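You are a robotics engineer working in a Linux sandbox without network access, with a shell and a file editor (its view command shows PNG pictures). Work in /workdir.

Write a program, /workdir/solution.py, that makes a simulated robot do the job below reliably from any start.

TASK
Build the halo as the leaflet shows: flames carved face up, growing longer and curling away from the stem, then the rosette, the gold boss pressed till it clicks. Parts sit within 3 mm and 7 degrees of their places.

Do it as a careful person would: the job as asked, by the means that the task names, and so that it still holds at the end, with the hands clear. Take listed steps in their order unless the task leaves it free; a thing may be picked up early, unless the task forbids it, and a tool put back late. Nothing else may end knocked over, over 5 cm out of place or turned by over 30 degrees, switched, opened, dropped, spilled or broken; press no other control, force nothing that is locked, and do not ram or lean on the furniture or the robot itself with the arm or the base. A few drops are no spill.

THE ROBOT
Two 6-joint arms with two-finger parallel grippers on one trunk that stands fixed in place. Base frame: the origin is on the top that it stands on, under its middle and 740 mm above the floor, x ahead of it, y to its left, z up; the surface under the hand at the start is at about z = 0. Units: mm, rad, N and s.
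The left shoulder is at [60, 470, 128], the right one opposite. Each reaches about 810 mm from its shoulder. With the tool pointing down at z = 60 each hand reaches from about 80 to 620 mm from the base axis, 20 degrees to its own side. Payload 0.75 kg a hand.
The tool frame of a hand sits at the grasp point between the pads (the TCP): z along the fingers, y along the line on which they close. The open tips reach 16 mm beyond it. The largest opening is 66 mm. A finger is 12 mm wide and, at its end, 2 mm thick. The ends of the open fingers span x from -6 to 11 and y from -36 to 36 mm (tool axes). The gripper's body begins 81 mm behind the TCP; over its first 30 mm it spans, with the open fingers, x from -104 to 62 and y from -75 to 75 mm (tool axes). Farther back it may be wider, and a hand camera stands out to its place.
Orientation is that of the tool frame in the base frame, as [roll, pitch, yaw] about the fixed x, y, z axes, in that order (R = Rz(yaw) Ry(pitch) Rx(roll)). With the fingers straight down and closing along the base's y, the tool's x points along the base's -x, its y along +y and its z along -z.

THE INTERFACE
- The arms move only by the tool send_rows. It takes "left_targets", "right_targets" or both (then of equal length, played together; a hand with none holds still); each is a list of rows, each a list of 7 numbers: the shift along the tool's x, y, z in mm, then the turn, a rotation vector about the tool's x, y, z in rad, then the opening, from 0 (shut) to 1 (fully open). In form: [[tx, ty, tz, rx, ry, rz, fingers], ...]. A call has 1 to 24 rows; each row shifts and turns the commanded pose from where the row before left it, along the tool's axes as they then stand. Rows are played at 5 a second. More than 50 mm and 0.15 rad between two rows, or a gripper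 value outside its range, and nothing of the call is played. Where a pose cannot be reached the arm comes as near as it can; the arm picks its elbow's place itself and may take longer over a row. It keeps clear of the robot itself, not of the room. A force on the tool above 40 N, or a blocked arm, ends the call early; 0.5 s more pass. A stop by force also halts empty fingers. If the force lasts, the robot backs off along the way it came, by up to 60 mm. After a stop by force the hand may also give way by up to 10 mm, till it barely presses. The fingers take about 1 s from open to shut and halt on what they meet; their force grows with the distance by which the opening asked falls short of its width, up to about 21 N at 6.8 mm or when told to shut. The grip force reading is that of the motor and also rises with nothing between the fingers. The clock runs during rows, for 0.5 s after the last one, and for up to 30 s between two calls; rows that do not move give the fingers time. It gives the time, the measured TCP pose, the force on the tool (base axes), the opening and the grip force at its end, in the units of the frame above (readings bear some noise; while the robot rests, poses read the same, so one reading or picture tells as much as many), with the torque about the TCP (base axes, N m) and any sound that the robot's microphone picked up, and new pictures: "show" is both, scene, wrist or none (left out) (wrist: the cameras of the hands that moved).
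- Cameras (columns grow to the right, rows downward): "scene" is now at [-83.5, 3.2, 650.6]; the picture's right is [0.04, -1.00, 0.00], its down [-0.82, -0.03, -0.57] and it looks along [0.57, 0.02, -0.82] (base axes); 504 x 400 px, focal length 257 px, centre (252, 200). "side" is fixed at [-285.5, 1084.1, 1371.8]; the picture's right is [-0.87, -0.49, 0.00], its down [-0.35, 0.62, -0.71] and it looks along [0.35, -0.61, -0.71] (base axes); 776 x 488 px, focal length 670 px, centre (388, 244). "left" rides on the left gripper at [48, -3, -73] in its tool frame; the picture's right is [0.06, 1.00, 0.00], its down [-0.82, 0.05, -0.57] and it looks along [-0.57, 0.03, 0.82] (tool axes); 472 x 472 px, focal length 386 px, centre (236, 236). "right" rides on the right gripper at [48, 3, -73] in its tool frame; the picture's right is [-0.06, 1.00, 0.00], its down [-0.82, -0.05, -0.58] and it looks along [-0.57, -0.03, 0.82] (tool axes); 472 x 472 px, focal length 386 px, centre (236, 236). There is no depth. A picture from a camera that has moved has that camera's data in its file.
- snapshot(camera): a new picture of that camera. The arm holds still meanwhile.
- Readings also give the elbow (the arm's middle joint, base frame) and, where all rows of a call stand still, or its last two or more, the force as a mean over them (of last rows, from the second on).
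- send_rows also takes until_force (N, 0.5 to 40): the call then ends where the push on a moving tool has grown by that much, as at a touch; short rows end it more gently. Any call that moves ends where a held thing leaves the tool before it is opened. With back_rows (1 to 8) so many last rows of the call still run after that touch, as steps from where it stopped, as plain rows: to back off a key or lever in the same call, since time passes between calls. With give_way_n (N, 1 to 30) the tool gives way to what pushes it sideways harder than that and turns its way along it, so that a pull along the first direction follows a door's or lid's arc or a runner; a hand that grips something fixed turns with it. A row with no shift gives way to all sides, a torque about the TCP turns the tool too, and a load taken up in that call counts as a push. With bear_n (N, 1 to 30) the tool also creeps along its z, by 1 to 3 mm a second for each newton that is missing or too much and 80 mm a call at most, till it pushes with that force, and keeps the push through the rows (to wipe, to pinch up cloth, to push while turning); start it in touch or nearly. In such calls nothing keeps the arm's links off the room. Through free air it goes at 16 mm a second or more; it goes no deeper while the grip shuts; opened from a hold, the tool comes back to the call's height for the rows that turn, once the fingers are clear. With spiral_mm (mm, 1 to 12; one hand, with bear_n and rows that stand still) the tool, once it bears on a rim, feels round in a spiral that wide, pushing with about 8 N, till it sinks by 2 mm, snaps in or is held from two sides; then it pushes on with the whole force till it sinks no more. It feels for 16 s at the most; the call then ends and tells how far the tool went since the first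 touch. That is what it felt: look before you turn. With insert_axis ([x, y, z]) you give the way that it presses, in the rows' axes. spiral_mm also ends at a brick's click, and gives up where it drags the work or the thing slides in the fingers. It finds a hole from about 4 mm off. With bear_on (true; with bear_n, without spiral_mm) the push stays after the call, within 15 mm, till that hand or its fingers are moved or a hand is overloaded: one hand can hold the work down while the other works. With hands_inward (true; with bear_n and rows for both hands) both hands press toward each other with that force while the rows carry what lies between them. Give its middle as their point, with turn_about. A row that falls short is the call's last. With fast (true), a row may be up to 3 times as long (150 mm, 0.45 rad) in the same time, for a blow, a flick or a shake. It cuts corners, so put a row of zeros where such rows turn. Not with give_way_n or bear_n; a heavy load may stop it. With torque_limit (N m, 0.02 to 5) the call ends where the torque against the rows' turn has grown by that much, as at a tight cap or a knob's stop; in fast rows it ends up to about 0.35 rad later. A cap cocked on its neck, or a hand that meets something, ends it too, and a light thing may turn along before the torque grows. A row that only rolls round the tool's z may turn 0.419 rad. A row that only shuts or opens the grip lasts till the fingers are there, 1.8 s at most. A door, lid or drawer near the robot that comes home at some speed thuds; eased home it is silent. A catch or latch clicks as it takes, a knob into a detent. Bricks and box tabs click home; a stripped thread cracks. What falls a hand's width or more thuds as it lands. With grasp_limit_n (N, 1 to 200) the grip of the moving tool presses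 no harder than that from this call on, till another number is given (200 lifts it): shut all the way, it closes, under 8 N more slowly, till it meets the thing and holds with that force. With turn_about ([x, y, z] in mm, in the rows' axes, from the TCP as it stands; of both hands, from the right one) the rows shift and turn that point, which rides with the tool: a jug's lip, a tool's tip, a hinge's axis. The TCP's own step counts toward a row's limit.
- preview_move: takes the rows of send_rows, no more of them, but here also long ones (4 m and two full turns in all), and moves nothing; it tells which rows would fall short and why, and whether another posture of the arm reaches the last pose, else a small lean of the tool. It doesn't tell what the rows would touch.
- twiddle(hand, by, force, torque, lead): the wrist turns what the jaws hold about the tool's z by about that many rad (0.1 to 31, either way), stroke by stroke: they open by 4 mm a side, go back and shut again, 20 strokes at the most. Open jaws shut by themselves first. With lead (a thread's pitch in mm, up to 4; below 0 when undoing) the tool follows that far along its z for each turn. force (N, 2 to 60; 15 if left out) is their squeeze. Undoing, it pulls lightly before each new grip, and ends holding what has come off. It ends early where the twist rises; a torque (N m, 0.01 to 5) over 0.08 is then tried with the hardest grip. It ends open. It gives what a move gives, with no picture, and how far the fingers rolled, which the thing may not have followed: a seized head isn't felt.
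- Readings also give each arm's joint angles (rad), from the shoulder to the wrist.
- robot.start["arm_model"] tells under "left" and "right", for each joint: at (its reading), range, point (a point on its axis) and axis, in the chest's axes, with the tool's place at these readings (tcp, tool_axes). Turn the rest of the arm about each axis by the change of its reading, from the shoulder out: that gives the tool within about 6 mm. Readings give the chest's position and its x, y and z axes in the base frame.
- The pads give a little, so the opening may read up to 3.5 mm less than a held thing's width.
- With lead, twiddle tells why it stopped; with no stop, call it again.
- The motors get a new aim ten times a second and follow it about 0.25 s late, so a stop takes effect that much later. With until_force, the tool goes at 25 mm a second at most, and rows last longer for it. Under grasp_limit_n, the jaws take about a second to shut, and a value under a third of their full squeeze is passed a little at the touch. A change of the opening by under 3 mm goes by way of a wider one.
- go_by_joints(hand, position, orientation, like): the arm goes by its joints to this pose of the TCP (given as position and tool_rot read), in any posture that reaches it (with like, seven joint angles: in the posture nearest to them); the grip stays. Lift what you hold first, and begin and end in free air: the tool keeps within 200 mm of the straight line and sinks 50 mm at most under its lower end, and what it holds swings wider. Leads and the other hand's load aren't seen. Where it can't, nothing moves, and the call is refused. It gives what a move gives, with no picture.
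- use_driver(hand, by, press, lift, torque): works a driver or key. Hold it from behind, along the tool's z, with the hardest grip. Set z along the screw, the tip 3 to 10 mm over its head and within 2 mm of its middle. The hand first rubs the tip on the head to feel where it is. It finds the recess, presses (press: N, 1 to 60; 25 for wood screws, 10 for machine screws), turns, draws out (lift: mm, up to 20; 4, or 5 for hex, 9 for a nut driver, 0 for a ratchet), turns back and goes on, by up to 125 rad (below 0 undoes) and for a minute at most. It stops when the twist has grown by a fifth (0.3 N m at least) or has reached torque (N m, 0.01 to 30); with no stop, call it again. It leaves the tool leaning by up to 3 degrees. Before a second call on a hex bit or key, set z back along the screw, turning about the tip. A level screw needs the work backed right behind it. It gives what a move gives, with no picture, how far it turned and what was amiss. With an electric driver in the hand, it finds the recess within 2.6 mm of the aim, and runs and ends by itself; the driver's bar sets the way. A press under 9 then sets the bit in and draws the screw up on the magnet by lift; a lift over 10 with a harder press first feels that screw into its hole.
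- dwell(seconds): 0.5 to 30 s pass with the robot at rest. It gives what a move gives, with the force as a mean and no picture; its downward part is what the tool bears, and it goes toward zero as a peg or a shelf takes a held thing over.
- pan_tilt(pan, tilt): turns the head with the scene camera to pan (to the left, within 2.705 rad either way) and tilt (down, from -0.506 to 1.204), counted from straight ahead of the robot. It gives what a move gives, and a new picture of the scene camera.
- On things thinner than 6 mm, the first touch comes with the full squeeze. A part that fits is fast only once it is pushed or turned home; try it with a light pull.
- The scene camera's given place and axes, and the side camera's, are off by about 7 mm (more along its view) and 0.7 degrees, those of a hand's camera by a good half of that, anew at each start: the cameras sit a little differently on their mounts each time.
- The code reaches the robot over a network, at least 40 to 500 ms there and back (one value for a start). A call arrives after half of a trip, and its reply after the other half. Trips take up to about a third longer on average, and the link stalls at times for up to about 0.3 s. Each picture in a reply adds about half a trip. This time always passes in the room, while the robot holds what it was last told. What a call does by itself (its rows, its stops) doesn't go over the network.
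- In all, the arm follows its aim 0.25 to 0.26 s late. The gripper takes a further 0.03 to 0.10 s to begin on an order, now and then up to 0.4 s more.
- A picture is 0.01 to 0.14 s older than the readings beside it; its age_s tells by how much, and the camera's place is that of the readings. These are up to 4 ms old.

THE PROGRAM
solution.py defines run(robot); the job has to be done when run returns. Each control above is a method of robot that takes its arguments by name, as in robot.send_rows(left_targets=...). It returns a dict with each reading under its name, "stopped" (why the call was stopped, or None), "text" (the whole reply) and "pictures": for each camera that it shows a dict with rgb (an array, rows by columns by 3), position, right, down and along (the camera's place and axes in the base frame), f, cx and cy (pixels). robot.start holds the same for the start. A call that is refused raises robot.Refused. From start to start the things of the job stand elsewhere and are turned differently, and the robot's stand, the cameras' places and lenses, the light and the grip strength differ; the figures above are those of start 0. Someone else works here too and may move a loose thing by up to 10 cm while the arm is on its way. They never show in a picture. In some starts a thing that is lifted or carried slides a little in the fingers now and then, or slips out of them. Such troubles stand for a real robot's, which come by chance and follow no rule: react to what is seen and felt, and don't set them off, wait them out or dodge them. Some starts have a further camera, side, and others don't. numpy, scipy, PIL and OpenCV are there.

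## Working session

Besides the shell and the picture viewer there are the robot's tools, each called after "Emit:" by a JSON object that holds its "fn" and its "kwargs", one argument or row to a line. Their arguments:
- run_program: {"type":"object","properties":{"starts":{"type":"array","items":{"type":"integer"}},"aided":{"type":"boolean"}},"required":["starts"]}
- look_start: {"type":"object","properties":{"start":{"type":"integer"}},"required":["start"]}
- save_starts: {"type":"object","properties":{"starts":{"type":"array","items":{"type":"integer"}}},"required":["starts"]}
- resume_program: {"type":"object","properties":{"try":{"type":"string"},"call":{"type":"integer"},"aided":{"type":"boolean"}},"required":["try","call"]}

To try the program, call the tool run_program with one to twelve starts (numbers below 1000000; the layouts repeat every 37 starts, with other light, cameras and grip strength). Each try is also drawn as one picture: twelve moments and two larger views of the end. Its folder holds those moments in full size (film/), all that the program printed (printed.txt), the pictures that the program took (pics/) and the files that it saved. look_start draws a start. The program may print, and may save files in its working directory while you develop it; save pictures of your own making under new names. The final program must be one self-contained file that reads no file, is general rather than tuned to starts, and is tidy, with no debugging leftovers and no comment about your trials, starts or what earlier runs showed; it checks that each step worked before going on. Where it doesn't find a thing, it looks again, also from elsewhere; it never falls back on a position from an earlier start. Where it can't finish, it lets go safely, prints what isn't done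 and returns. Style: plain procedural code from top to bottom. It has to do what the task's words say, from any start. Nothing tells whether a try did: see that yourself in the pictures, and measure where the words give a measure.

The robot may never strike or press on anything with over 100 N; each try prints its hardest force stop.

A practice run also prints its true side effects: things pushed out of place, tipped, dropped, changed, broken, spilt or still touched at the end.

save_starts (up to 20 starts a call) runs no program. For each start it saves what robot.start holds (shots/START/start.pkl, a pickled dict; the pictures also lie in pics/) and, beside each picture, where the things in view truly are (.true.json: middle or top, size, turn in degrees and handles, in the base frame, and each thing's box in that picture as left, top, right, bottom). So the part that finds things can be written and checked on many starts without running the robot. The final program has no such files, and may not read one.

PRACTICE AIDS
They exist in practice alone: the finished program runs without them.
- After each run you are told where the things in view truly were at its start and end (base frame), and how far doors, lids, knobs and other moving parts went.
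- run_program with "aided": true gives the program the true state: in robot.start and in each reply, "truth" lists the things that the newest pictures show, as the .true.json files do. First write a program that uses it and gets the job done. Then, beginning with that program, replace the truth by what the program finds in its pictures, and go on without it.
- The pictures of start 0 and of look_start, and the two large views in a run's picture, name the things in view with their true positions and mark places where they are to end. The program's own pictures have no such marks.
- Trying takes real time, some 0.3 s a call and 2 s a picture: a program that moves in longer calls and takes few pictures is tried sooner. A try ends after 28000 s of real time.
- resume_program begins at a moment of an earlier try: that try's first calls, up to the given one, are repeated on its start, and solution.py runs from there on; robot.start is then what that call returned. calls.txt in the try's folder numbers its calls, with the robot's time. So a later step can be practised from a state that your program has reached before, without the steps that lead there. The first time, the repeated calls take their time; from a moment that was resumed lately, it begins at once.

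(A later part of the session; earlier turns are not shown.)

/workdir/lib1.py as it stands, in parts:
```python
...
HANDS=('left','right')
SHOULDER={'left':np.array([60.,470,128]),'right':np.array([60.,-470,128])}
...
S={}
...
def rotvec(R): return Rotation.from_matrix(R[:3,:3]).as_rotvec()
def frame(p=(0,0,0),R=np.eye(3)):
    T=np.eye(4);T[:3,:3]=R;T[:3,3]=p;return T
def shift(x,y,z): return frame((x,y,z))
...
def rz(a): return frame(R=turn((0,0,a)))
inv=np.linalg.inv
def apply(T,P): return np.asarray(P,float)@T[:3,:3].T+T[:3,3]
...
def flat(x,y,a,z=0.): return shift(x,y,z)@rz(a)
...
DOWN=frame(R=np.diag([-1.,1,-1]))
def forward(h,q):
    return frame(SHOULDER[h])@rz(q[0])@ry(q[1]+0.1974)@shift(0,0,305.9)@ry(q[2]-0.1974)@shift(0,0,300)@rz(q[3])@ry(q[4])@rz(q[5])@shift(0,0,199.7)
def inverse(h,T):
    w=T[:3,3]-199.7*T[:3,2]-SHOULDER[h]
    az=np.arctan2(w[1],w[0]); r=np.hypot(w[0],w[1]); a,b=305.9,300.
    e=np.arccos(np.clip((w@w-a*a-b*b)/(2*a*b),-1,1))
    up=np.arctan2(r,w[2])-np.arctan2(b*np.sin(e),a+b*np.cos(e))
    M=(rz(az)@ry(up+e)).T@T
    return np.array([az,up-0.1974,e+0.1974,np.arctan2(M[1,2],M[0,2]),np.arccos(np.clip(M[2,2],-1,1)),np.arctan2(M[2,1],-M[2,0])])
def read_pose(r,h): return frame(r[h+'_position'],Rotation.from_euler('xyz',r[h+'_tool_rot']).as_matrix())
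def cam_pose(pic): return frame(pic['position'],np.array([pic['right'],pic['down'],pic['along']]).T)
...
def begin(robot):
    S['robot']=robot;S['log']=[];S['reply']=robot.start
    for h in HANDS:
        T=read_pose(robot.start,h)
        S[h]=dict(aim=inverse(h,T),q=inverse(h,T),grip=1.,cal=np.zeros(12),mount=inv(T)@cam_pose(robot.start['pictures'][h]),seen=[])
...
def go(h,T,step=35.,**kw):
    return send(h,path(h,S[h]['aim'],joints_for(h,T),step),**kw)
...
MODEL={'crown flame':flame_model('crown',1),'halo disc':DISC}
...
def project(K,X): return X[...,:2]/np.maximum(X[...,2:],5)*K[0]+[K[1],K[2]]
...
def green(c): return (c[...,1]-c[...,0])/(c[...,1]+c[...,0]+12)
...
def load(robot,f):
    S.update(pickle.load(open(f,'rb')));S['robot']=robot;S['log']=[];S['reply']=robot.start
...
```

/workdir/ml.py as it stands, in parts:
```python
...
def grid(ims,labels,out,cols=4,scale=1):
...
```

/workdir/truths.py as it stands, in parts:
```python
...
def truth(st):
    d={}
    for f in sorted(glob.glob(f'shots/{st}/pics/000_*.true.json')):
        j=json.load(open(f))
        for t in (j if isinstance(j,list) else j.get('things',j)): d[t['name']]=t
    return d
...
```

View /workdir/start0/pics/000_scene.png

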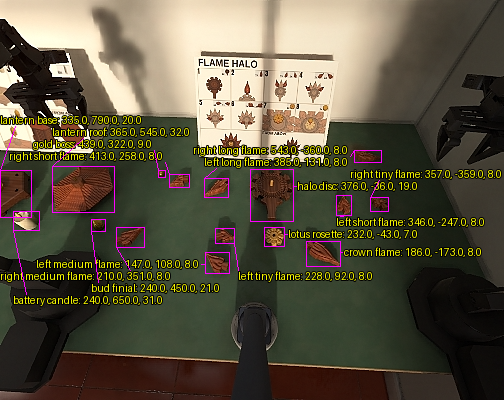

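View /workdir/start0/pics/000_side.png

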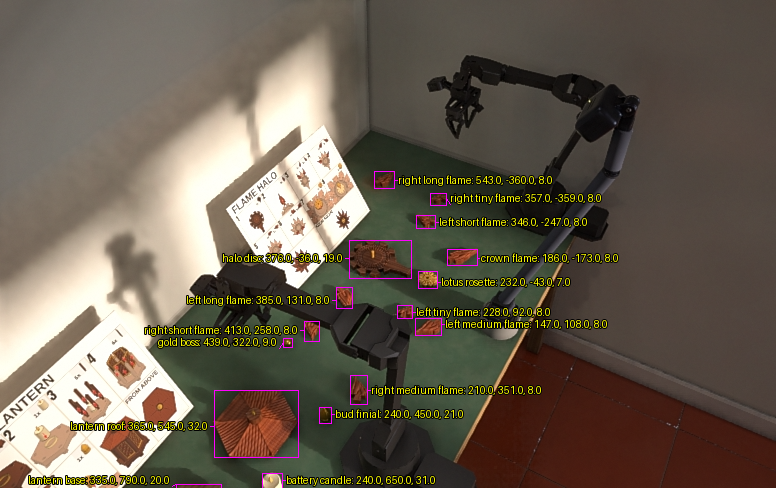

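```bash
cd /workdir; python3 truths.py; python3 -c "
from truths import *
import pprint
pprint.pprint(truth(0),width=200,sort_dicts=False,compact=True)"|cut -c1-220 | head -120; ls runs/012_start24 runs/012_start24/pics | head -50
```

```text
0 11 [402. -36.] 1 blk 3 far [] near [] mast [] []
1 11 [345. -10.] 0 blk 3 far [('left sho', [469.0, -71.0], 571)] near [] mast [('left med', [136.0, 5.0])] ([619.0, -10.0], -90.0)
2 11 [346.  -8.] 5 blk 2 far [('right lo', [472.0, 8.0], 619)] near [] mast [('crown fl', [106.0, -60.0])] ([619.0, -10.0], -90.0)
3 11 [400. -62.] -89 blk 3 far [] near [('crown fl', [99.0, -288.0], 186)] mast [('right lo', [104.0, -66.0])] ([612.0, 43.0], -91.0)
4 11 [299.  39.] 0 blk 3 far [] near [] mast [('gold bos', [133.0, 46.0])] ([534.0, -2.0], -92.0)
5 10 [345. -10.] 0 blk 3 far [] near [] mast [] []
6 11 [345. -68.] 227 blk 2 far [('right lo', [600.0, -271.0], 576)] near [('left sho', [191.0, -340.0], 185), ('right sh', [203.0, 347.0], 189)] mast [] ([596.0, -10.0], -89.0)
7 11 [358.  52.] 3 blk 3 far [] near [('right sh', [221.0, 392.0], 179)] mast [('right me', [101.0, 71.0])] ([576.0, -44.0], -91.0)
8 11 [ 182. -135.] -72 blk 3 far [('left lon', [421.0, 44.0], 558)] near [] mast [] ([616.0, -15.0], -89.0)
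9 11 [159. -19.] 172 blk 3 far [('right lo', [390.0, -32.0], 548), ('left med', [431.0, 74.0], 543)] near [('crown fl', [137.0, -314.0], 174), ('left lon', [117.0, 306.0], 174)] mast [] []
10 11 [347.  57.] -12 blk 2 far [('left tin', [568.0, 238.0], 558)] near [('right sh', [157.0, 311.0], 186)] mast [] ([552.0, -60.0], -86.0)
11 11 [415.  -7.] -12 blk 3 far [('left med', [573.0, 267.0], 552)] near [] mast [] ([609.0, -7.0], -90.0)
12 11 [347. -27.] 61 blk 4 far [] near [('crown fl', [196.0, -348.0], 183)] mast [('left lon', [119.0, 67.0]), ('right lo', [131.0, -55.0]), ('left sho', [33.0, -108.0])] ([569.0, -60.0], -90.0)
13 11 [237.   8.] 195 blk 2 far [] near [] mast [] ([619.0, -10.0], -90.0)
14 11 [240.  82.] 19 blk 0 far [('right me', [425.0, -13.0], 585)] near [('crown fl', [183.0, -369.0], 159)] mast [] ([619.0, -10.0], -90.0)
15 11 [183. -21.] 262 blk 3 far [('right lo', [380.0, -35.0], 540)] near [('gold bos', [187.0, 384.0], 153)] mast [] ([552.0, 7.0], -90.0)
16 11 [314. -16.] -3 blk 2 far [] near [('left lon', [191.0, 343.0], 182)] mast [] ([579.0, -65.0], -101.0)
17 11 [234.  29.] 175 blk 2 far [('lotus ro', [410.0, 2.0], 584)] near [('right lo', [123.0, -302.0], 179)] mast [('gold bos', [82.0, 21.0])] []
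18 11 [147.  16.] 259 blk 2 far [('right ti', [447.0, -102.0], 534)] near [] mast [] []
19 11 [292.  27.] -13 blk 1 far [('right lo', [432.0, 24.0], 581)] near [] mast [] ([610.0, -43.0], -87.0)
20 11 [ 216. -105.] 91 blk 3 far [] near [] mast [('right me', [96.0, -8.0])] []
21 11 [306.  15.] 115 blk 1 far [('left tin', [471.0, -37.0], 597)] near [] mast [] []
22 11 [345. -16.] 241 blk 3 far [] near [] mast [] ([619.0, 51.0], -89.0)
23 11 [386. -29.] 99 blk 5 far [] near [] mast [] ([619.0, -10.0], -90.0)
24 11 [250.  -2.] 38 blk 1 far [('lotus ro', [432.0, -51.0], 560)] near [] mast [] []
25 11 [175.  17.] 232 blk 2 far [('right me', [459.0, -1.0], 616)] near [] mast [] []
26 11 [255. -37.] 88 blk 3 far [] near [('crown fl', [95.0, -293.0], 180)] mast [('right lo', [90.0, 58.0])] ([559.0, 9.0], -90.0)
27 11 [297. -18.] 170 blk 2 far [] near [('left tin', [39.0, 293.0], 178), ('gold bos', [189.0, 351.0], 176)] mast [('right ti', [99.0, 7.0])] []
28 11 [321.  -2.] -6 blk 2 far [('gold bos', [456.0, 13.0], 605)] near [('right me', [161.0, 341.0], 164)] mast [] ([601.0, -3.0], -90.0)
29 11 [273. -56.] 184 blk 3 far [('gold bos', [428.0, 61.0], 550)] near [] mast [('right lo', [84.0, -81.0])] ([589.0, -43.0], -88.0)
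30 11 [246. -43.] 13 blk 2 far [('left tin', [433.0, 14.0], 589)] near [] mast [] []
31 11 [233. -52.] -56 blk 1 far [('left lon', [416.0, 77.0], 530), ('right lo', [583.0, -321.0], 544)] near [] mast [] []
32 11 [168.  16.] 252 blk 1 far [('left med', [439.0, -3.0], 601), ('right me', [349.0, 14.0], 540), ('right ti', [449.0, -94.0], 541)] near [] mast [] ([619.0, -10.0], -90.0)
33 11 [342. -50.] -46 blk 2 far [] near [] mast [('right sh', [97.0, 26.0])] []
34 11 [249. -52.] -15 blk 2 far [('left tin', [381.0, -16.0], 556)] near [('crown fl', [117.0, -320.0], 160)] mast [] ([557.0, -99.0], -93.0)
35 11 [ 107. -112.] 181 blk 2 far [('left lon', [464.0, -4.0], 617), ('right me', [579.0, 51.0], 667), ('right sh', [366.0, 20.0], 544), ('left tin', [451.0, -86.0], 548)] near [] mast [] []
36 11 [253.  15.] 159 blk 0 far [('right lo', [447.0, 14.0], 598), ('gold bos', [579.0, 263.0], 559)] near [] mast [] ([619.0, -10.0], -90.0)
{'halo disc': {'name': 'halo disc', 'centre': [376.0, -36.0, 19.0], 'size': [137.0, 182.0, 38.0], 'yaw': -89.0, 'tilt': 0, 'foot_top_z': [0.0, 38.0], 'box': [349, 240, 411, 278]},
 'crown flame': {'name': 'crown flame', 'centre': [186.0, -173.0, 8.0], 'size': [94.0, 40.0, 16.0], 'yaw': -125.0, 'tilt': 0, 'foot_top_z': [0.0, 16.0], 'box': [447, 249, 477, 265]},
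 'left long flame': {'name': 'left long flame', 'centre': [385.0, 131.0, 8.0], 'size': [81.0, 45.0, 16.0], 'yaw': 155.0, 'tilt': 0, 'foot_top_z': [0.0, 16.0], 'box': [336, 287, 352, 308]},
 'right long flame': {'name': 'right long flame', 'centre': [543.0, -360.0, 8.0], 'size': [81.0, 45.0, 16.0], 'yaw': -121.0, 'tilt': 0, 'foot_top_z': [0.0, 16.0], 'box': [374, 171, 394, 188]},
 'left medium flame': {'name': 'left medium flame', 'centre': [147.0, 108.0, 8.0], 'size': [69.0, 41.0, 16.0], 'yaw': 78.0, 'tilt': 0, 'foot_top_z': [0.0, 16.0], 'box': [415, 318, 441, 335]},
 'right medium flame': {'name': 'right medium flame', 'centre': [210.0, 351.0, 8.0], 'size': [69.0, 41.0, 16.0], 'yaw': -70.0, 'tilt': 0, 'foot_top_z': [0.0, 16.0], 'box': [350, 375, 367, 404]},
 'left short flame': {'name': 'left short flame', 'centre': [346.0, -247.0, 8.0], 'size': [58.0, 40.0, 16.0], 'yaw': 21.0, 'tilt': 0, 'foot_top_z': [0.0, 16.0], 'box': [416, 215, 435, 228]},
 'right short flame': {'name': 'right short flame', 'centre': [413.0, 258.0, 8.0], 'size': [58.0, 40.0, 16.0], 'yaw': 99.0, 'tilt': 0, 'foot_top_z': [0.0, 16.0], 'box': [304, 321, 319, 341]},
 'left tiny flame': {'name': 'left tiny flame', 'centre': [228.0, 92.0, 8.0], 'size': [47.0, 40.0, 16.0], 'yaw': -72.0, 'tilt': 0, 'foot_top_z': [0.0, 16.0], 'box': [397, 305, 412, 318]},
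 'right tiny flame': {'name': 'right tiny flame', 'centre': [357.0, -359.0, 8.0], 'size': [47.0, 40.0, 16.0], 'yaw': 19.0, 'tilt': 0, 'foot_top_z': [0.0, 16.0], 'box': [430, 193, 446, 205]},
 'lotus rosette': {'name': 'lotus rosette', 'centre': [232.0, -43.0, 7.0], 'size': [52.0, 52.0, 13.0], 'yaw': 48.0, 'tilt': 0, 'foot_top_z': [0.0, 13.0], 'box': [418, 271, 437, 288]},
 'gold boss': {'name': 'gold boss', 'centre': [439.0, 322.0, 9.0], 'size': [22.0, 22.0, 17.0], 'yaw': -112.0, 'tilt': 0, 'foot_top_z': [0.0, 17.0], 'box': [283, 338, 292, 347]},
 'lantern roof': {'name': 'lantern roof', 'centre': [365.0, 545.0, 32.0], 'size': [190.0, 165.0, 63.0], 'yaw': -90.0, 'tilt': 0, 'foot_top_z': [0.0, 63.0], 'box': [214, 390, 298, 457]},
 'bud finial': {'name': 'bud finial', 'centre': [240.0, 450.0, 21.0], 'size': [28.0, 27.0, 41.0], 'yaw': -90.0, 'tilt': 0, 'foot_top_z': [0.0, 41.0], 'box': [319, 407, 331, 423]},
 'battery candle': {'name': 'battery candle', 'centre': [240.0, 650.0, 31.0], 'size': [38.0, 38.0, 62.0], 'yaw': -90.0, 'tilt': 0, 'foot_top_z': [0.0, 62.0], 'box': [262, 473, 282, 488]},
 'lantern base': {'name': 'lantern base', 'centre': [335.0, 790.0, 20.0], 'size': [174.0, 151.0, 40.0], 'yaw': -90.0, 'tilt': 0, 'foot_top_z': [0.0, 40.0], 'box': [176, 484, 221, 488]}}
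runs/012_start24:
calls.txt
film
film.png
pics
printed.txt
solution.py

runs/012_start24/pics:
000_left.json
000_left.png
000_right.json
000_right.png
000_scene.json
000_scene.png
000_side.json
000_side.png
```

```bash
cd /workdir; cat ml.py; cat > r1.py <<'E'
from lib1 import *
from truths import truth as TR
from ml import grid
import sys
ims=[];nm=[]
for st in map(int,sys.argv[1:]):
    s=pickle.load(open(f'shots/{st}/start.pkl','rb'));p=s['pictures']['scene']
    X,Y=np.meshgrid(np.arange(800,-100,-3.),np.arange(750,-750,-3.),indexing='ij')
    u=project((p['f'],p['cx']-.5,p['cy']-.5),apply(inv(cam_pose(p)),np.stack([X,Y,0*X],-1))).astype(np.float32)
    im=cv2.remap(p['rgb'],u[...,0],u[...,1],cv2.INTER_CUBIC)
    im=(255*(im/255.)**.7).astype(np.uint8)
    ims.append(im);nm.append(str(st))
grid(ims,nm,'v/a.png',3,1.)
print({t['tilt'] for st in range(37) for t in TR(st).values() if 'leaf' not in t['name']})
E
python3 r1.py 35 12 2 17 20 6 9 10 27; python3 -c "
from truths import *
for st in (35,2,1):
  for n,t in truth(st).items():
    if 'leaf' in n or n=='right medium flame': print(st,t)"
```

```text
import sys,pickle,numpy as np
from PIL import Image, ImageDraw
def grid(ims,labels,out,cols=4,scale=1):
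    ims=[Image.fromarray(np.asarray(i)) for i in ims]
    w=int(max(i.size[0] for i in ims)*scale);h=int(max(i.size[1] for i in ims)*scale)
    rows=(len(ims)+cols-1)//cols
    M=Image.new('RGB',(w*cols,h*rows))
    for k,(i,f) in enumerate(zip(ims,labels)):
        i=i.resize((int(i.size[0]*scale),int(i.size[1]*scale)),Image.BICUBIC)
        ImageDraw.Draw(i).text((3,3),str(f),fill='yellow')
        M.paste(i,((k%cols)*w,(k//cols)*h))
    M.save(out)
if __name__=='__main__':
    log=pickle.load(open(sys.argv[1]+'/log.pkl','rb'))
    idx=[i for i in eval(sys.argv[2]) if i<len(log) and log[i].get('hand') in log[i].get('pictures',{})]
    grid([log[i]['pictures'][log[i]['hand']]['rgb'] for i in idx],[f"{i} {log[i]['tag']}" for i in idx],'v/a.png',int(sys.argv[3]),float(sys.argv[4]))
{0}
35 {'name': 'right medium flame', 'centre': [579.0, 51.0, 8.0], 'size': [69.0, 41.0, 16.0], 'yaw': 179.0, 'tilt': 0, 'foot_top_z': [0.0, 16.0], 'box': [246, 267, 278, 284]}
35 {'name': 'lantern leaflet', 'centre': [619.0, 590.0, 133.0], 'size': [420.0, 193.0, 265.0], 'yaw': -90.0, 'tilt': 0, 'foot_top_z': [0.0, 265.0], 'box': [0, 260, 175, 488]}
2 {'name': 'right medium flame', 'centre': [218.0, 228.0, 8.0], 'size': [69.0, 41.0, 16.0], 'yaw': 138.0, 'tilt': 0, 'foot_top_z': [0.0, 16.0], 'box': [446, 315, 490, 337]}
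2 {'name': 'halo leaflet', 'centre': [619.0, -10.0, 133.0], 'size': [420.0, 193.0, 265.0], 'yaw': -90.0, 'tilt': 0, 'foot_top_z': [0.0, 265.0], 'box': [174, 112, 292, 356]}
1 {'name': 'right medium flame', 'centre': [449.0, 342.0, 8.0], 'size': [69.0, 41.0, 16.0], 'yaw': 106.0, 'tilt': 0, 'foot_top_z': [0.0, 16.0], 'box': [331, 405, 377, 447]}
1 {'name': 'halo leaflet', 'centre': [619.0, -10.0, 133.0], 'size': [420.0, 193.0, 265.0], 'yaw': -90.0, 'tilt': 0, 'foot_top_z': [0.0, 265.0], 'box': [129, 109, 287, 389]}
```

View /workdir/v/a.png

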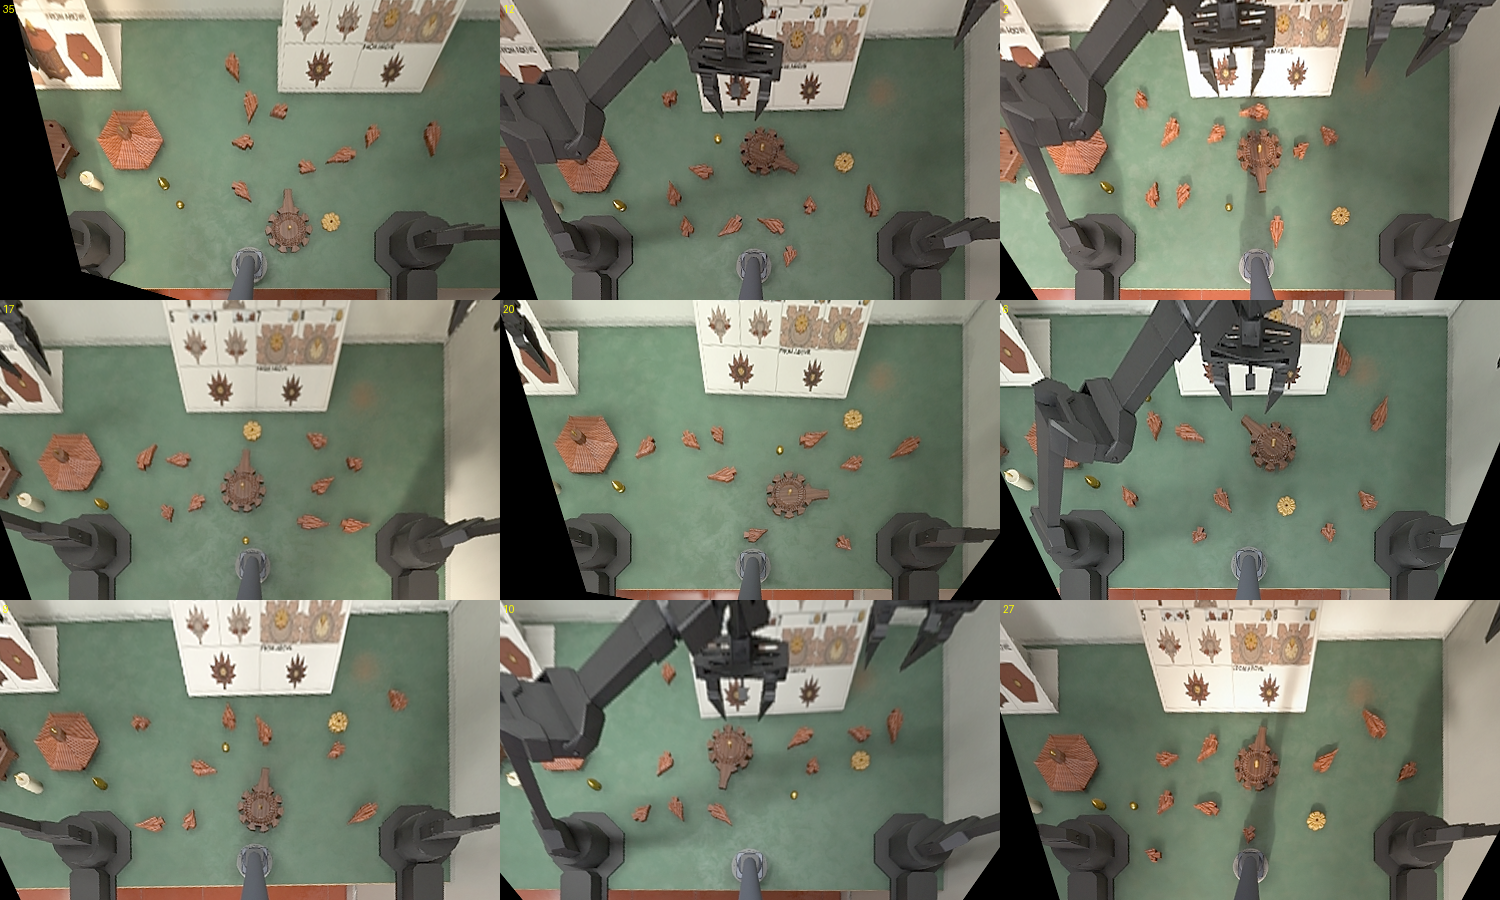

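```bash
cd /workdir; cat > r2.py <<'E'
from lib1 import *
from truths import truth as TR
from scipy.spatial.distance import cdist
def pose(t):
    n=t['name'];a=np.radians(t['yaw'])
    if n=='halo disc': return flat(*t['centre'][:2],a+np.pi/2)@shift(26,0,0)
    if n not in MODEL: return flat(*t['centre'][:2],a)
    P=MODEL[n]['low'];return flat(*t['centre'][:2],a)@frame(-(P.min(0)+P.max(0))/2)
def ring(r,n=32): a=np.arange(n)*2*np.pi/n;return np.c_[r*np.cos(a),r*np.sin(a),0*a]
R={'lotus rosette':27,'gold boss':11,'bud finial':14,'lantern roof':90}
if __name__=='__main__':
  for st in range(37):
    s=pickle.load(open(f'shots/{st}/start.pkl','rb'));d=TR(st)
    O={n:apply(pose(t),MODEL[n]['P'] if n in MODEL else ring(R[n]))[:,:2] for n,t in d.items() if n in MODEL or n in R}
    g=sorted((cdist(O[a],O[b]).min().round(),a[:9],b[:9]) for a in O for b in O if a<b)
    print(st,np.round(s['left_position']),np.round(s['right_position']),s['head pan, tilt'] if 'head pan, tilt' in s else '',[(int(x[0]),)+x[1:] for x in g[:1]],'ymin',min(o[:,1].min() for o in O.values()).round())
  print(s.keys())
E
python3 r2.py
```

```text
0 [396. 471. 235.] [ 328. -426.  240.] [0.042, 0.963] [(26, 'halo disc', 'lotus ros')] ymin -406.0
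1 [288.  -6. 210.] [ 312. -278.  302.] [0.091, 1.154] [(46, 'halo disc', 'right lon')] ymin -381.0
2 [348.  52. 211.] [ 287. -206.  307.] [0.122, 1.087] [(34, 'halo disc', 'right tin')] ymin -277.0
3 [352.  31. 214.] [ 312. -277.  249.] [0.007, 1.031] [(32, 'right lon', 'right med')] ymin -352.0
4 [288.  16. 211.] [ 370. -390.  236.] [0.007, 1.115] [(31, 'lotus ros', 'right tin')] ymin -305.0
5 [396. 470. 255.] [ 314. -314.  259.] [-0.11, 0.888] [(20, 'halo disc', 'right med')] ymin -420.0
6 [288.  -8. 211.] [ 280. -422.  311.] [0.024, 1.098] [(44, 'gold boss', 'left medi')] ymin -395.0
7 [352.  27. 215.] [ 308. -284.  322.] [-0.038, 1.18] [(44, 'gold boss', 'right med')] ymin -376.0
8 [288. -10. 211.] [ 262. -407.  323.] [-0.073, 0.988] [(28, 'left shor', 'right lon')] ymin -365.0
9 [396. 470. 281.] [ 369. -457.  287.] [-0.115, 1.084] [(35, 'lotus ros', 'right tin')] ymin -448.0
10 [288.  14. 212.] [ 340. -243.  267.] [0.04, 0.932] [(32, 'left shor', 'lotus ros')] ymin -447.0
11 [288.  17. 211.] [ 356. -285.  213.] [-0.099, 1.056] [(27, 'left tiny', 'right med')] ymin -498.0
12 [288.  18. 212.] [ 294. -343.  329.] [-0.117, 1.124] [(39, 'right med', 'right sho')] ymin -371.0
13 [288.  -3. 211.] [ 313. -378.  322.] [-0.003, 1.047] [(38, 'gold boss', 'left tiny')] ymin -429.0
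14 [287.  10. 212.] [ 367. -426.  264.] [-0.082, 0.942] [(46, 'gold boss', 'left long')] ymin -390.0
15 [283.  59. 266.] [ 276. -222.  327.] [-0.023, 1.08] [(42, 'halo disc', 'right tin')] ymin -489.0
16 [288.   4. 210.] [ 414. -431.  255.] [-0.12, 1.11] [(31, 'halo disc', 'right lon')] ymin -467.0
17 [395. 471. 203.] [ 320. -335.  331.] [-0.161, 1.105] [(33, 'crown fla', 'right lon')] ymin -348.0
18 [395. 471. 203.] [ 287. -304.  339.] [-0.044, 1.169] [(43, 'bud finia', 'left medi')] ymin -497.0
19 [339.  98. 213.] [ 379. -272.  256.] [0.143, 1.126] [(50, 'halo disc', 'right lon')] ymin -334.0
20 [395. 470. 203.] [ 319. -472.  342.] [-0.169, 1.021] [(47, 'left tiny', 'right sho')] ymin -491.0
21 [396. 469. 284.] [ 303. -449.  290.] [-0.117, 1.138] [(47, 'left shor', 'lotus ros')] ymin -432.0
22 [349.  52. 232.] [ 281. -214.  321.] [0.077, 0.983] [(54, 'right lon', 'right tin')] ymin -404.0
23 [288.   0. 211.] [ 325. -262.  292.] [0.04, 0.953] [(30, 'left long', 'right med')] ymin -398.0
24 [395. 471. 203.] [ 366. -448.  303.] [-0.07, 1.122] [(40, 'left medi', 'right sho')] ymin -390.0
25 [396. 471. 203.] [ 318. -375.  301.] [-0.07, 0.981] [(44, 'left long', 'right sho')] ymin -436.0
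26 [288.   9. 212.] [ 317. -309.  299.] [-0.07, 1.1] [(39, 'gold boss', 'right med')] ymin -355.0
27 [397. 470. 294.] [ 339. -432.  299.] [-0.096, 1.145] [(53, 'bud finia', 'lantern r')] ymin -489.0
28 [349.  46. 211.] [ 333. -360.  279.] [0.037, 1.164] [(38, 'left shor', 'lotus ros')] ymin -390.0
29 [288.  -8. 212.] [ 264. -380.  323.] [0.175, 1.124] [(32, 'crown fla', 'lotus ros')] ymin -332.0
30 [397. 470. 290.] [ 303. -288.  296.] [-0.255, 1.201] [(28, 'gold boss', 'left medi')] ymin -458.0
31 [395. 469. 204.] [ 294. -456.  329.] [-0.115, 0.873] [(45, 'lantern r', 'left medi')] ymin -518.0
32 [350.  41. 212.] [ 268. -230.  324.] [-0.086, 1.089] [(30, 'left medi', 'right med')] ymin -431.0
33 [396. 470. 240.] [ 328. -373.  246.] [-0.119, 1.124] [(53, 'bud finia', 'lantern r')] ymin -422.0
34 [288.  -4. 210.] [ 334. -389.  305.] [-0.232, 1.002] [(42, 'crown fla', 'right tin')] ymin -496.0
35 [395. 470. 203.] [ 314. -414.  344.] [-0.279, 0.986] [(34, 'halo disc', 'lotus ros')] ymin -554.0
36 [351.  35. 211.] [ 348. -365.  302.] [-0.038, 0.874] [(44, 'left medi', 'right sho')] ymin -345.0
dict_keys(['stopped', 'text', 'time', 'left_position', 'left_tool_rot', 'left_wrist_force', 'left_torque', 'left_opening', 'left_grip_force', 'left_joint angles', 'left_elbow', 'right_position', 'right_tool_rot', 'right_wrist_force', 'right_torque', 'right_opening', 'right_grip_force', 'right_joint angles', 'right_elbow', 'chest position', 'chest axes', 'head pan, tilt', 'pictures', 'arm_model'])
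```

```bash
cd /workdir; cat > r3.py <<'E'
from lib1 import *
from ml import grid
import json,glob
ims=[];nm=[]
mx=0
for st in range(37):
    s=pickle.load(open(f'shots/{st}/start.pkl','rb'))
    for h in HANDS:
        d=abs(inverse(h,read_pose(s,h))-np.array(s[h+'_joint angles'])[[0,1,3,4,5,6]]).max();mx=max(mx,d)
        if d>.05: print(st,h,inverse(h,read_pose(s,h)),s[h+'_joint angles'])
        j=json.load(open(f'shots/{st}/pics/000_{h}.true.json'));j=j if isinstance(j,list) else j.get('things',j)
        for t in j:
            if t['name'] in('gold boss','lotus rosette','bud finial'):
                b=t['box'];c=((b[0]+b[2])//2,(b[1]+b[3])//2)
                if min(b[:2])<=0 or max(b[2:])>=471: continue
                im=cv2.getRectSubPix(s['pictures'][h]['rgb'],(80,80),(float(c[0]),float(c[1])));f=cv2.GaussianBlur(im.astype(np.float32),(0,0),.8)
                a=green(f);bb=(f[...,1]-f[...,2])/(f[...,1]+f[...,2]+12)
                a0=np.percentile(a,70);b0=np.percentile(bb,30)
                g=lambda x:np.repeat(np.clip(x*600,0,255).astype(np.uint8)[...,None],3,2)
                ims.append(np.concatenate([im,g(a0-a),g(bb-b0)],1));nm.append(f'{st}{h[0]} {a0:.2f} {b0:.2f}')
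print(mx,len(ims))
grid(ims[:48],nm,'v/a.png',6,1.)
E
python3 r3.py
```

```text
Traceback (most recent call last):
  File "/workdir/r3.py", line 14, in <module>
    b=t['box'];c=((b[0]+b[2])//2,(b[1]+b[3])//2)
      ~^^^^^^^
KeyError: 'box'
```

View /workdir/v/a.png

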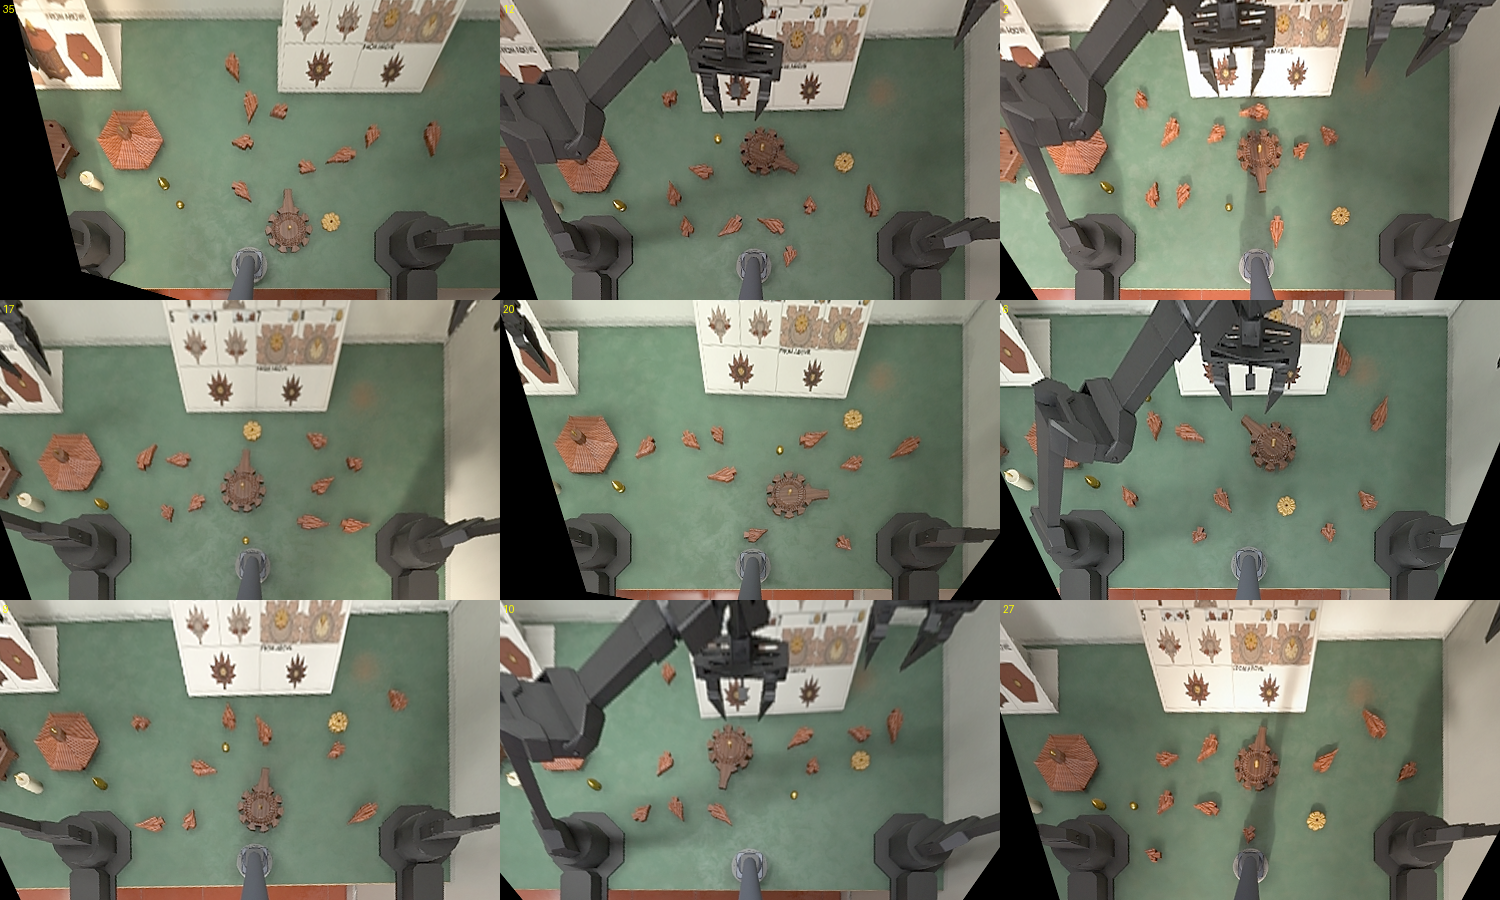

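```bash
cd /workdir; sed -i "s/if t\['name'\] in('gold boss','lotus rosette','bud finial'):/if t['name'] in('gold boss','lotus rosette','bud finial') and 'box' in t:/" r3.py; python3 r3.py && echo ok
```

```text
1 left [-1.12  0.76  0.45 -0.    1.95 -1.12] [1.124, 0.764, 0.0, 0.445, 0.002, 1.951, 1.119]
2 left [-0.97  0.61  0.73  0.    1.82 -0.96] [0.969, 0.607, 0.0, 0.73, 0.0, 1.824, 0.962]
3 left [-0.98  0.74  0.46 -0.    1.94 -0.98] [0.984, 0.75, 0.0, 0.456, 0.0, 1.943, 0.977]
4 left [-1.11  0.6   0.74 -0.    1.82 -1.1 ] [1.105, 0.602, 0.0, 0.737, 0.0, 1.82, 1.1]
6 left [-1.13  0.79  0.38  0.    1.98 -1.12] [1.126, 0.799, 0.0, 0.37, 0.002, 1.988, 1.121]
7 left [-0.99  0.82  0.33  0.    2.01 -0.98] [0.99, 0.82, 0.0, 0.321, 0.0, 2.012, 0.983]
8 left [-1.13  0.84  0.3  -0.    2.02 -1.12] [1.127, 0.84, 0.0, 0.295, 0.002, 2.025, 1.121]
10 left [-1.11  0.62  0.71 -0.    1.83 -1.1 ] [1.107, 0.621, 0.0, 0.7, 0.002, 1.838, 1.103]
11 left [-1.1   0.6   0.75  0.    1.81 -1.1 ] [1.105, 0.597, 0.0, 0.747, 0.0, 1.815, 1.098]
12 left [-1.1   0.59  0.75  0.    1.82 -1.1 ] [1.105, 0.597, 0.0, 0.742, 0.0, 1.819, 1.098]
13 left [-1.12  0.74  0.49 -0.    1.93 -1.12] [1.122, 0.742, 0.0, 0.482, 0.002, 1.936, 1.117]
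14 left [-1.11  0.64  0.67 -0.    1.85 -1.1 ] [1.11, 0.637, 0.0, 0.672, 0.002, 1.85, 1.103]
15 left [-1.08  0.46  0.79  0.    1.91 -1.07] [1.075, 0.461, 0.0, 0.787, 0.0, 1.911, 1.07]
16 left [-1.12  0.68  0.6   0.    1.88 -1.11] [1.115, 0.679, 0.0, 0.604, 0.0, 1.88, 1.108]
19 left [-0.93  0.39  1.08  0.    1.69 -0.92] [0.929, 0.391, 0.0, 1.08, 0.0, 1.684, 0.922]
22 left [-0.97  0.64  0.59 -0.    1.93 -0.96] [0.967, 0.649, 0.0, 0.581, 0.0, 1.93, 0.962]
23 left [-1.12  0.71  0.54  0.    1.91 -1.11] [1.119, 0.716, 0.0, 0.532, 0.0, 1.913, 1.112]
26 left [-1.11  0.64  0.66  0.    1.86 -1.11] [1.112, 0.646, 0.0, 0.654, 0.0, 1.859, 1.107]
28 left [-0.97  0.64  0.67  0.    1.85 -0.97] [0.972, 0.641, 0.0, 0.67, 0.0, 1.85, 0.965]
29 left [-1.12  0.81  0.35 -0.    2.   -1.12] [1.126, 0.81, 0.0, 0.351, 0.002, 1.998, 1.121]
32 left [-0.98  0.68  0.6  -0.    1.88 -0.97] [0.976, 0.677, 0.0, 0.602, 0.0, 1.881, 0.97]
34 left [-1.12  0.76  0.46 -0.    1.95 -1.12] [1.122, 0.757, 0.0, 0.457, 0.002, 1.946, 1.117]
36 left [-0.98  0.72  0.52 -0.    1.92 -0.98] [0.981, 0.721, 0.0, 0.518, 0.002, 1.918, 0.976]
2.253937020221503 21
ok
```

View /workdir/v/a.png

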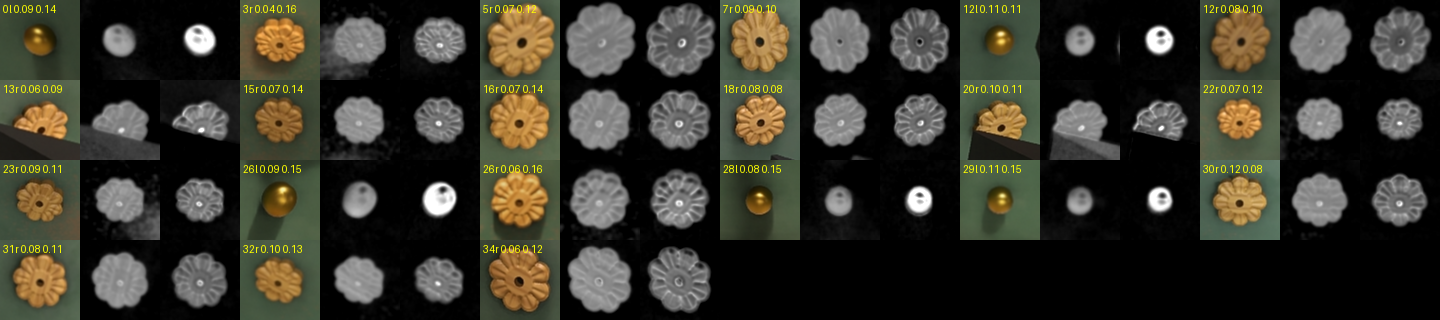

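```bash
cd /workdir; cat > exp9.py <<'E'
def ok(h,T):
    D=inv(forward(h,S[h]['aim']))@T
    r=S['robot'].preview_move(**{h+'_targets':[[float(x) for x in np.r_[D[:3,3],rotvec(D),56/66]]]})
    t=r['text'];S['why']=t[t.find('('):][:40]
    return 'every row is in reach' in t
def bis(h,f,lo,hi):
    if not ok(h,f(hi)): return None,S['why']
    w=''
    while hi-lo>4:
        m=(lo+hi)/2
        if ok(h,f(m)): hi=m
        else: lo=m;w=S['why']
    return round(hi),w
def run(robot):
    begin(robot);h='right'
    go(h,shift(280,-150,120)@DOWN,grip=56/66)
    for y in range(-90,181,30):
        print('mast',y,bis(h,lambda x:flat(x,0,np.radians(y),18)@DOWN,50,178))
    for y in (0,90,180):
        print('mast hi',y,bis(h,lambda x:flat(x,0,np.radians(y),100)@DOWN,50,178),bis(h,lambda x:flat(0,-x,np.radians(y-90),18)@DOWN,50,178))
    for y in (-160,-120,-90,-60,-30,0,90,160):
        a=1.2
        print('sh',y,bis(h,lambda x:frame(SHOULDER[h]*[1,1,0])@rz(a)@flat(x,0,np.radians(y),18)@DOWN,100,228),bis(h,lambda x:frame(SHOULDER[h]*[1,1,0])@rz(a)@flat(x,0,np.radians(y),85)@DOWN,100,228))
E
cat lib1.py exp9.py > solution.py
```

```text
(no output)
```

Emit:
{"fn": "run_program", "kwargs": {
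  "starts": [24],
  "aided": true
}}

```text
start 24: the program ran to its end; ended at 27 s after 178 calls; force stops 0; side effects: none; picture: runs/013_start24/film.png
truly, at the start (base frame, mm): halo disc middle [230.0, -18.0, 19.0], turned -52.0 degrees; crown flame middle [264.0, -248.0, 8.0], turned -145.0 degrees; left long flame middle [179.0, 311.0, 8.0], turned -88.0 degrees; right long flame middle [434.0, -301.0, 8.0], turned -78.0 degrees; left medium flame middle [370.0, 272.0, 8.0], turned -138.0 degrees; right medium flame middle [183.0, 173.0, 8.0], turned -24.0 degrees; left short flame middle [338.0, -360.0, 8.0], turned 126.0 degrees; right short flame middle [278.0, 296.0, 8.0], turned -149.0 degrees; left tiny flame middle [401.0, 91.0, 8.0], turned 60.0 degrees; right tiny flame middle [453.0, -149.0, 8.0], turned 11.0 degrees; lotus rosette middle [432.0, -51.0, 7.0], turned 134.0 degrees; gold boss middle [302.0, 144.0, 9.0], turned -9.0 degrees; lantern roof middle [365.0, 545.0, 32.0], turned -90.0 degrees; bud finial middle [240.0, 450.0, 21.0], turned -90.0 degrees; battery candle middle [240.0, 650.0, 31.0], turned -90.0 degrees; lantern leaflet middle [618.0, 790.0, 133.0], turned -90.0 degrees
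truly, at the end (base frame, mm): halo disc middle [230.0, -18.0, 19.0], turned -52.0 degrees; crown flame middle [264.0, -248.0, 8.0], turned -145.0 degrees; left long flame middle [179.0, 311.0, 8.0], turned -88.0 degrees; right long flame middle [434.0, -301.0, 8.0], turned -78.0 degrees; left medium flame middle [370.0, 272.0, 8.0], turned -138.0 degrees; right medium flame middle [183.0, 173.0, 8.0], turned -24.0 degrees; left short flame middle [338.0, -360.0, 8.0], turned 126.0 degrees; right short flame middle [278.0, 296.0, 8.0], turned -149.0 degrees; left tiny flame middle [401.0, 91.0, 8.0], turned 60.0 degrees; right tiny flame middle [453.0, -149.0, 8.0], turned 11.0 degrees; lotus rosette middle [432.0, -51.0, 7.0], turned 134.0 degrees; gold boss middle [302.0, 144.0, 9.0], turned -9.0 degrees; lantern roof middle [365.0, 545.0, 32.0], turned -90.0 degrees; bud finial middle [240.0, 450.0, 21.0], turned -90.0 degrees; battery candle middle [240.0, 650.0, 31.0], turned -90.0 degrees; halo leaflet middle [602.0, 73.0, 133.0], turned -90.0 degrees
0  right [ 278.9 -155.5  116.8] dq [-1.2 -6.8 20.6 -9.3 -4.6 -2.7] [-5.1, -7.2, -0.6] 56.0 0.0 
mast -90 (106, "(row 1: the arm would meet the robot's b")
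mast -60 (102, "(row 1: the arm would meet the robot's b")
mast -30 (78, "(row 1: the arm would meet the robot's b")
mast 0 (86, "(row 1: the arm would meet the robot's b")
mast 30 (82, "(row 1: the arm would meet the robot's b")
mast 60 (102, "(row 1: the arm would meet the robot's b")
mast 90 (102, "(row 1: the arm would meet the robot's b")
mast 120 (102, "(row 1: the arm would meet the robot's b")
mast 150 (82, "(row 1: the arm would meet the robot's b")
mast 180 (118, "(row 1: the arm would meet the robot's b")
mast hi 0 (54, '') (None, '(row 1: joint 6 at its end (1 is at the ')
mast hi 90 (66, "(row 1: the arm would meet the robot's b") (106, "(row 1: the arm would meet the robot's b")
mast hi 180 (94, "(row 1: the arm would meet the robot's b") (134, "(row 1: the arm would meet the robot's b")
sh -160 (156, "(row 1: the arm would meet the robot's b") (124, "(row 1: the arm would meet the robot's b")
sh -120 (168, "(row 1: the arm would meet the robot's b") (136, "(row 1: the arm would meet the robot's b")
sh -90 (164, "(row 1: the arm would meet the robot's b") (144, "(row 1: the arm would meet the robot's b")
sh -60 (168, "(row 1: the arm would meet the robot's b") (144, "(row 1: the arm would meet the robot's b")
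sh -30 (160, "(row 1: the arm would meet the robot's b") (136, "(row 1: the arm would meet the robot's b")
sh 0 (136, "(row 1: the arm would meet the robot's b") (120, "(row 1: the arm would meet the robot's b")
sh 90 (164, "(row 1: the arm would meet the robot's b") (144, "(row 1: the arm would meet the robot's b")
sh 160 (None, '(row 1: joint 6 at its end (1 is at the ') (None, '(row 1: joint 6 at its end (1 is at the ')
```

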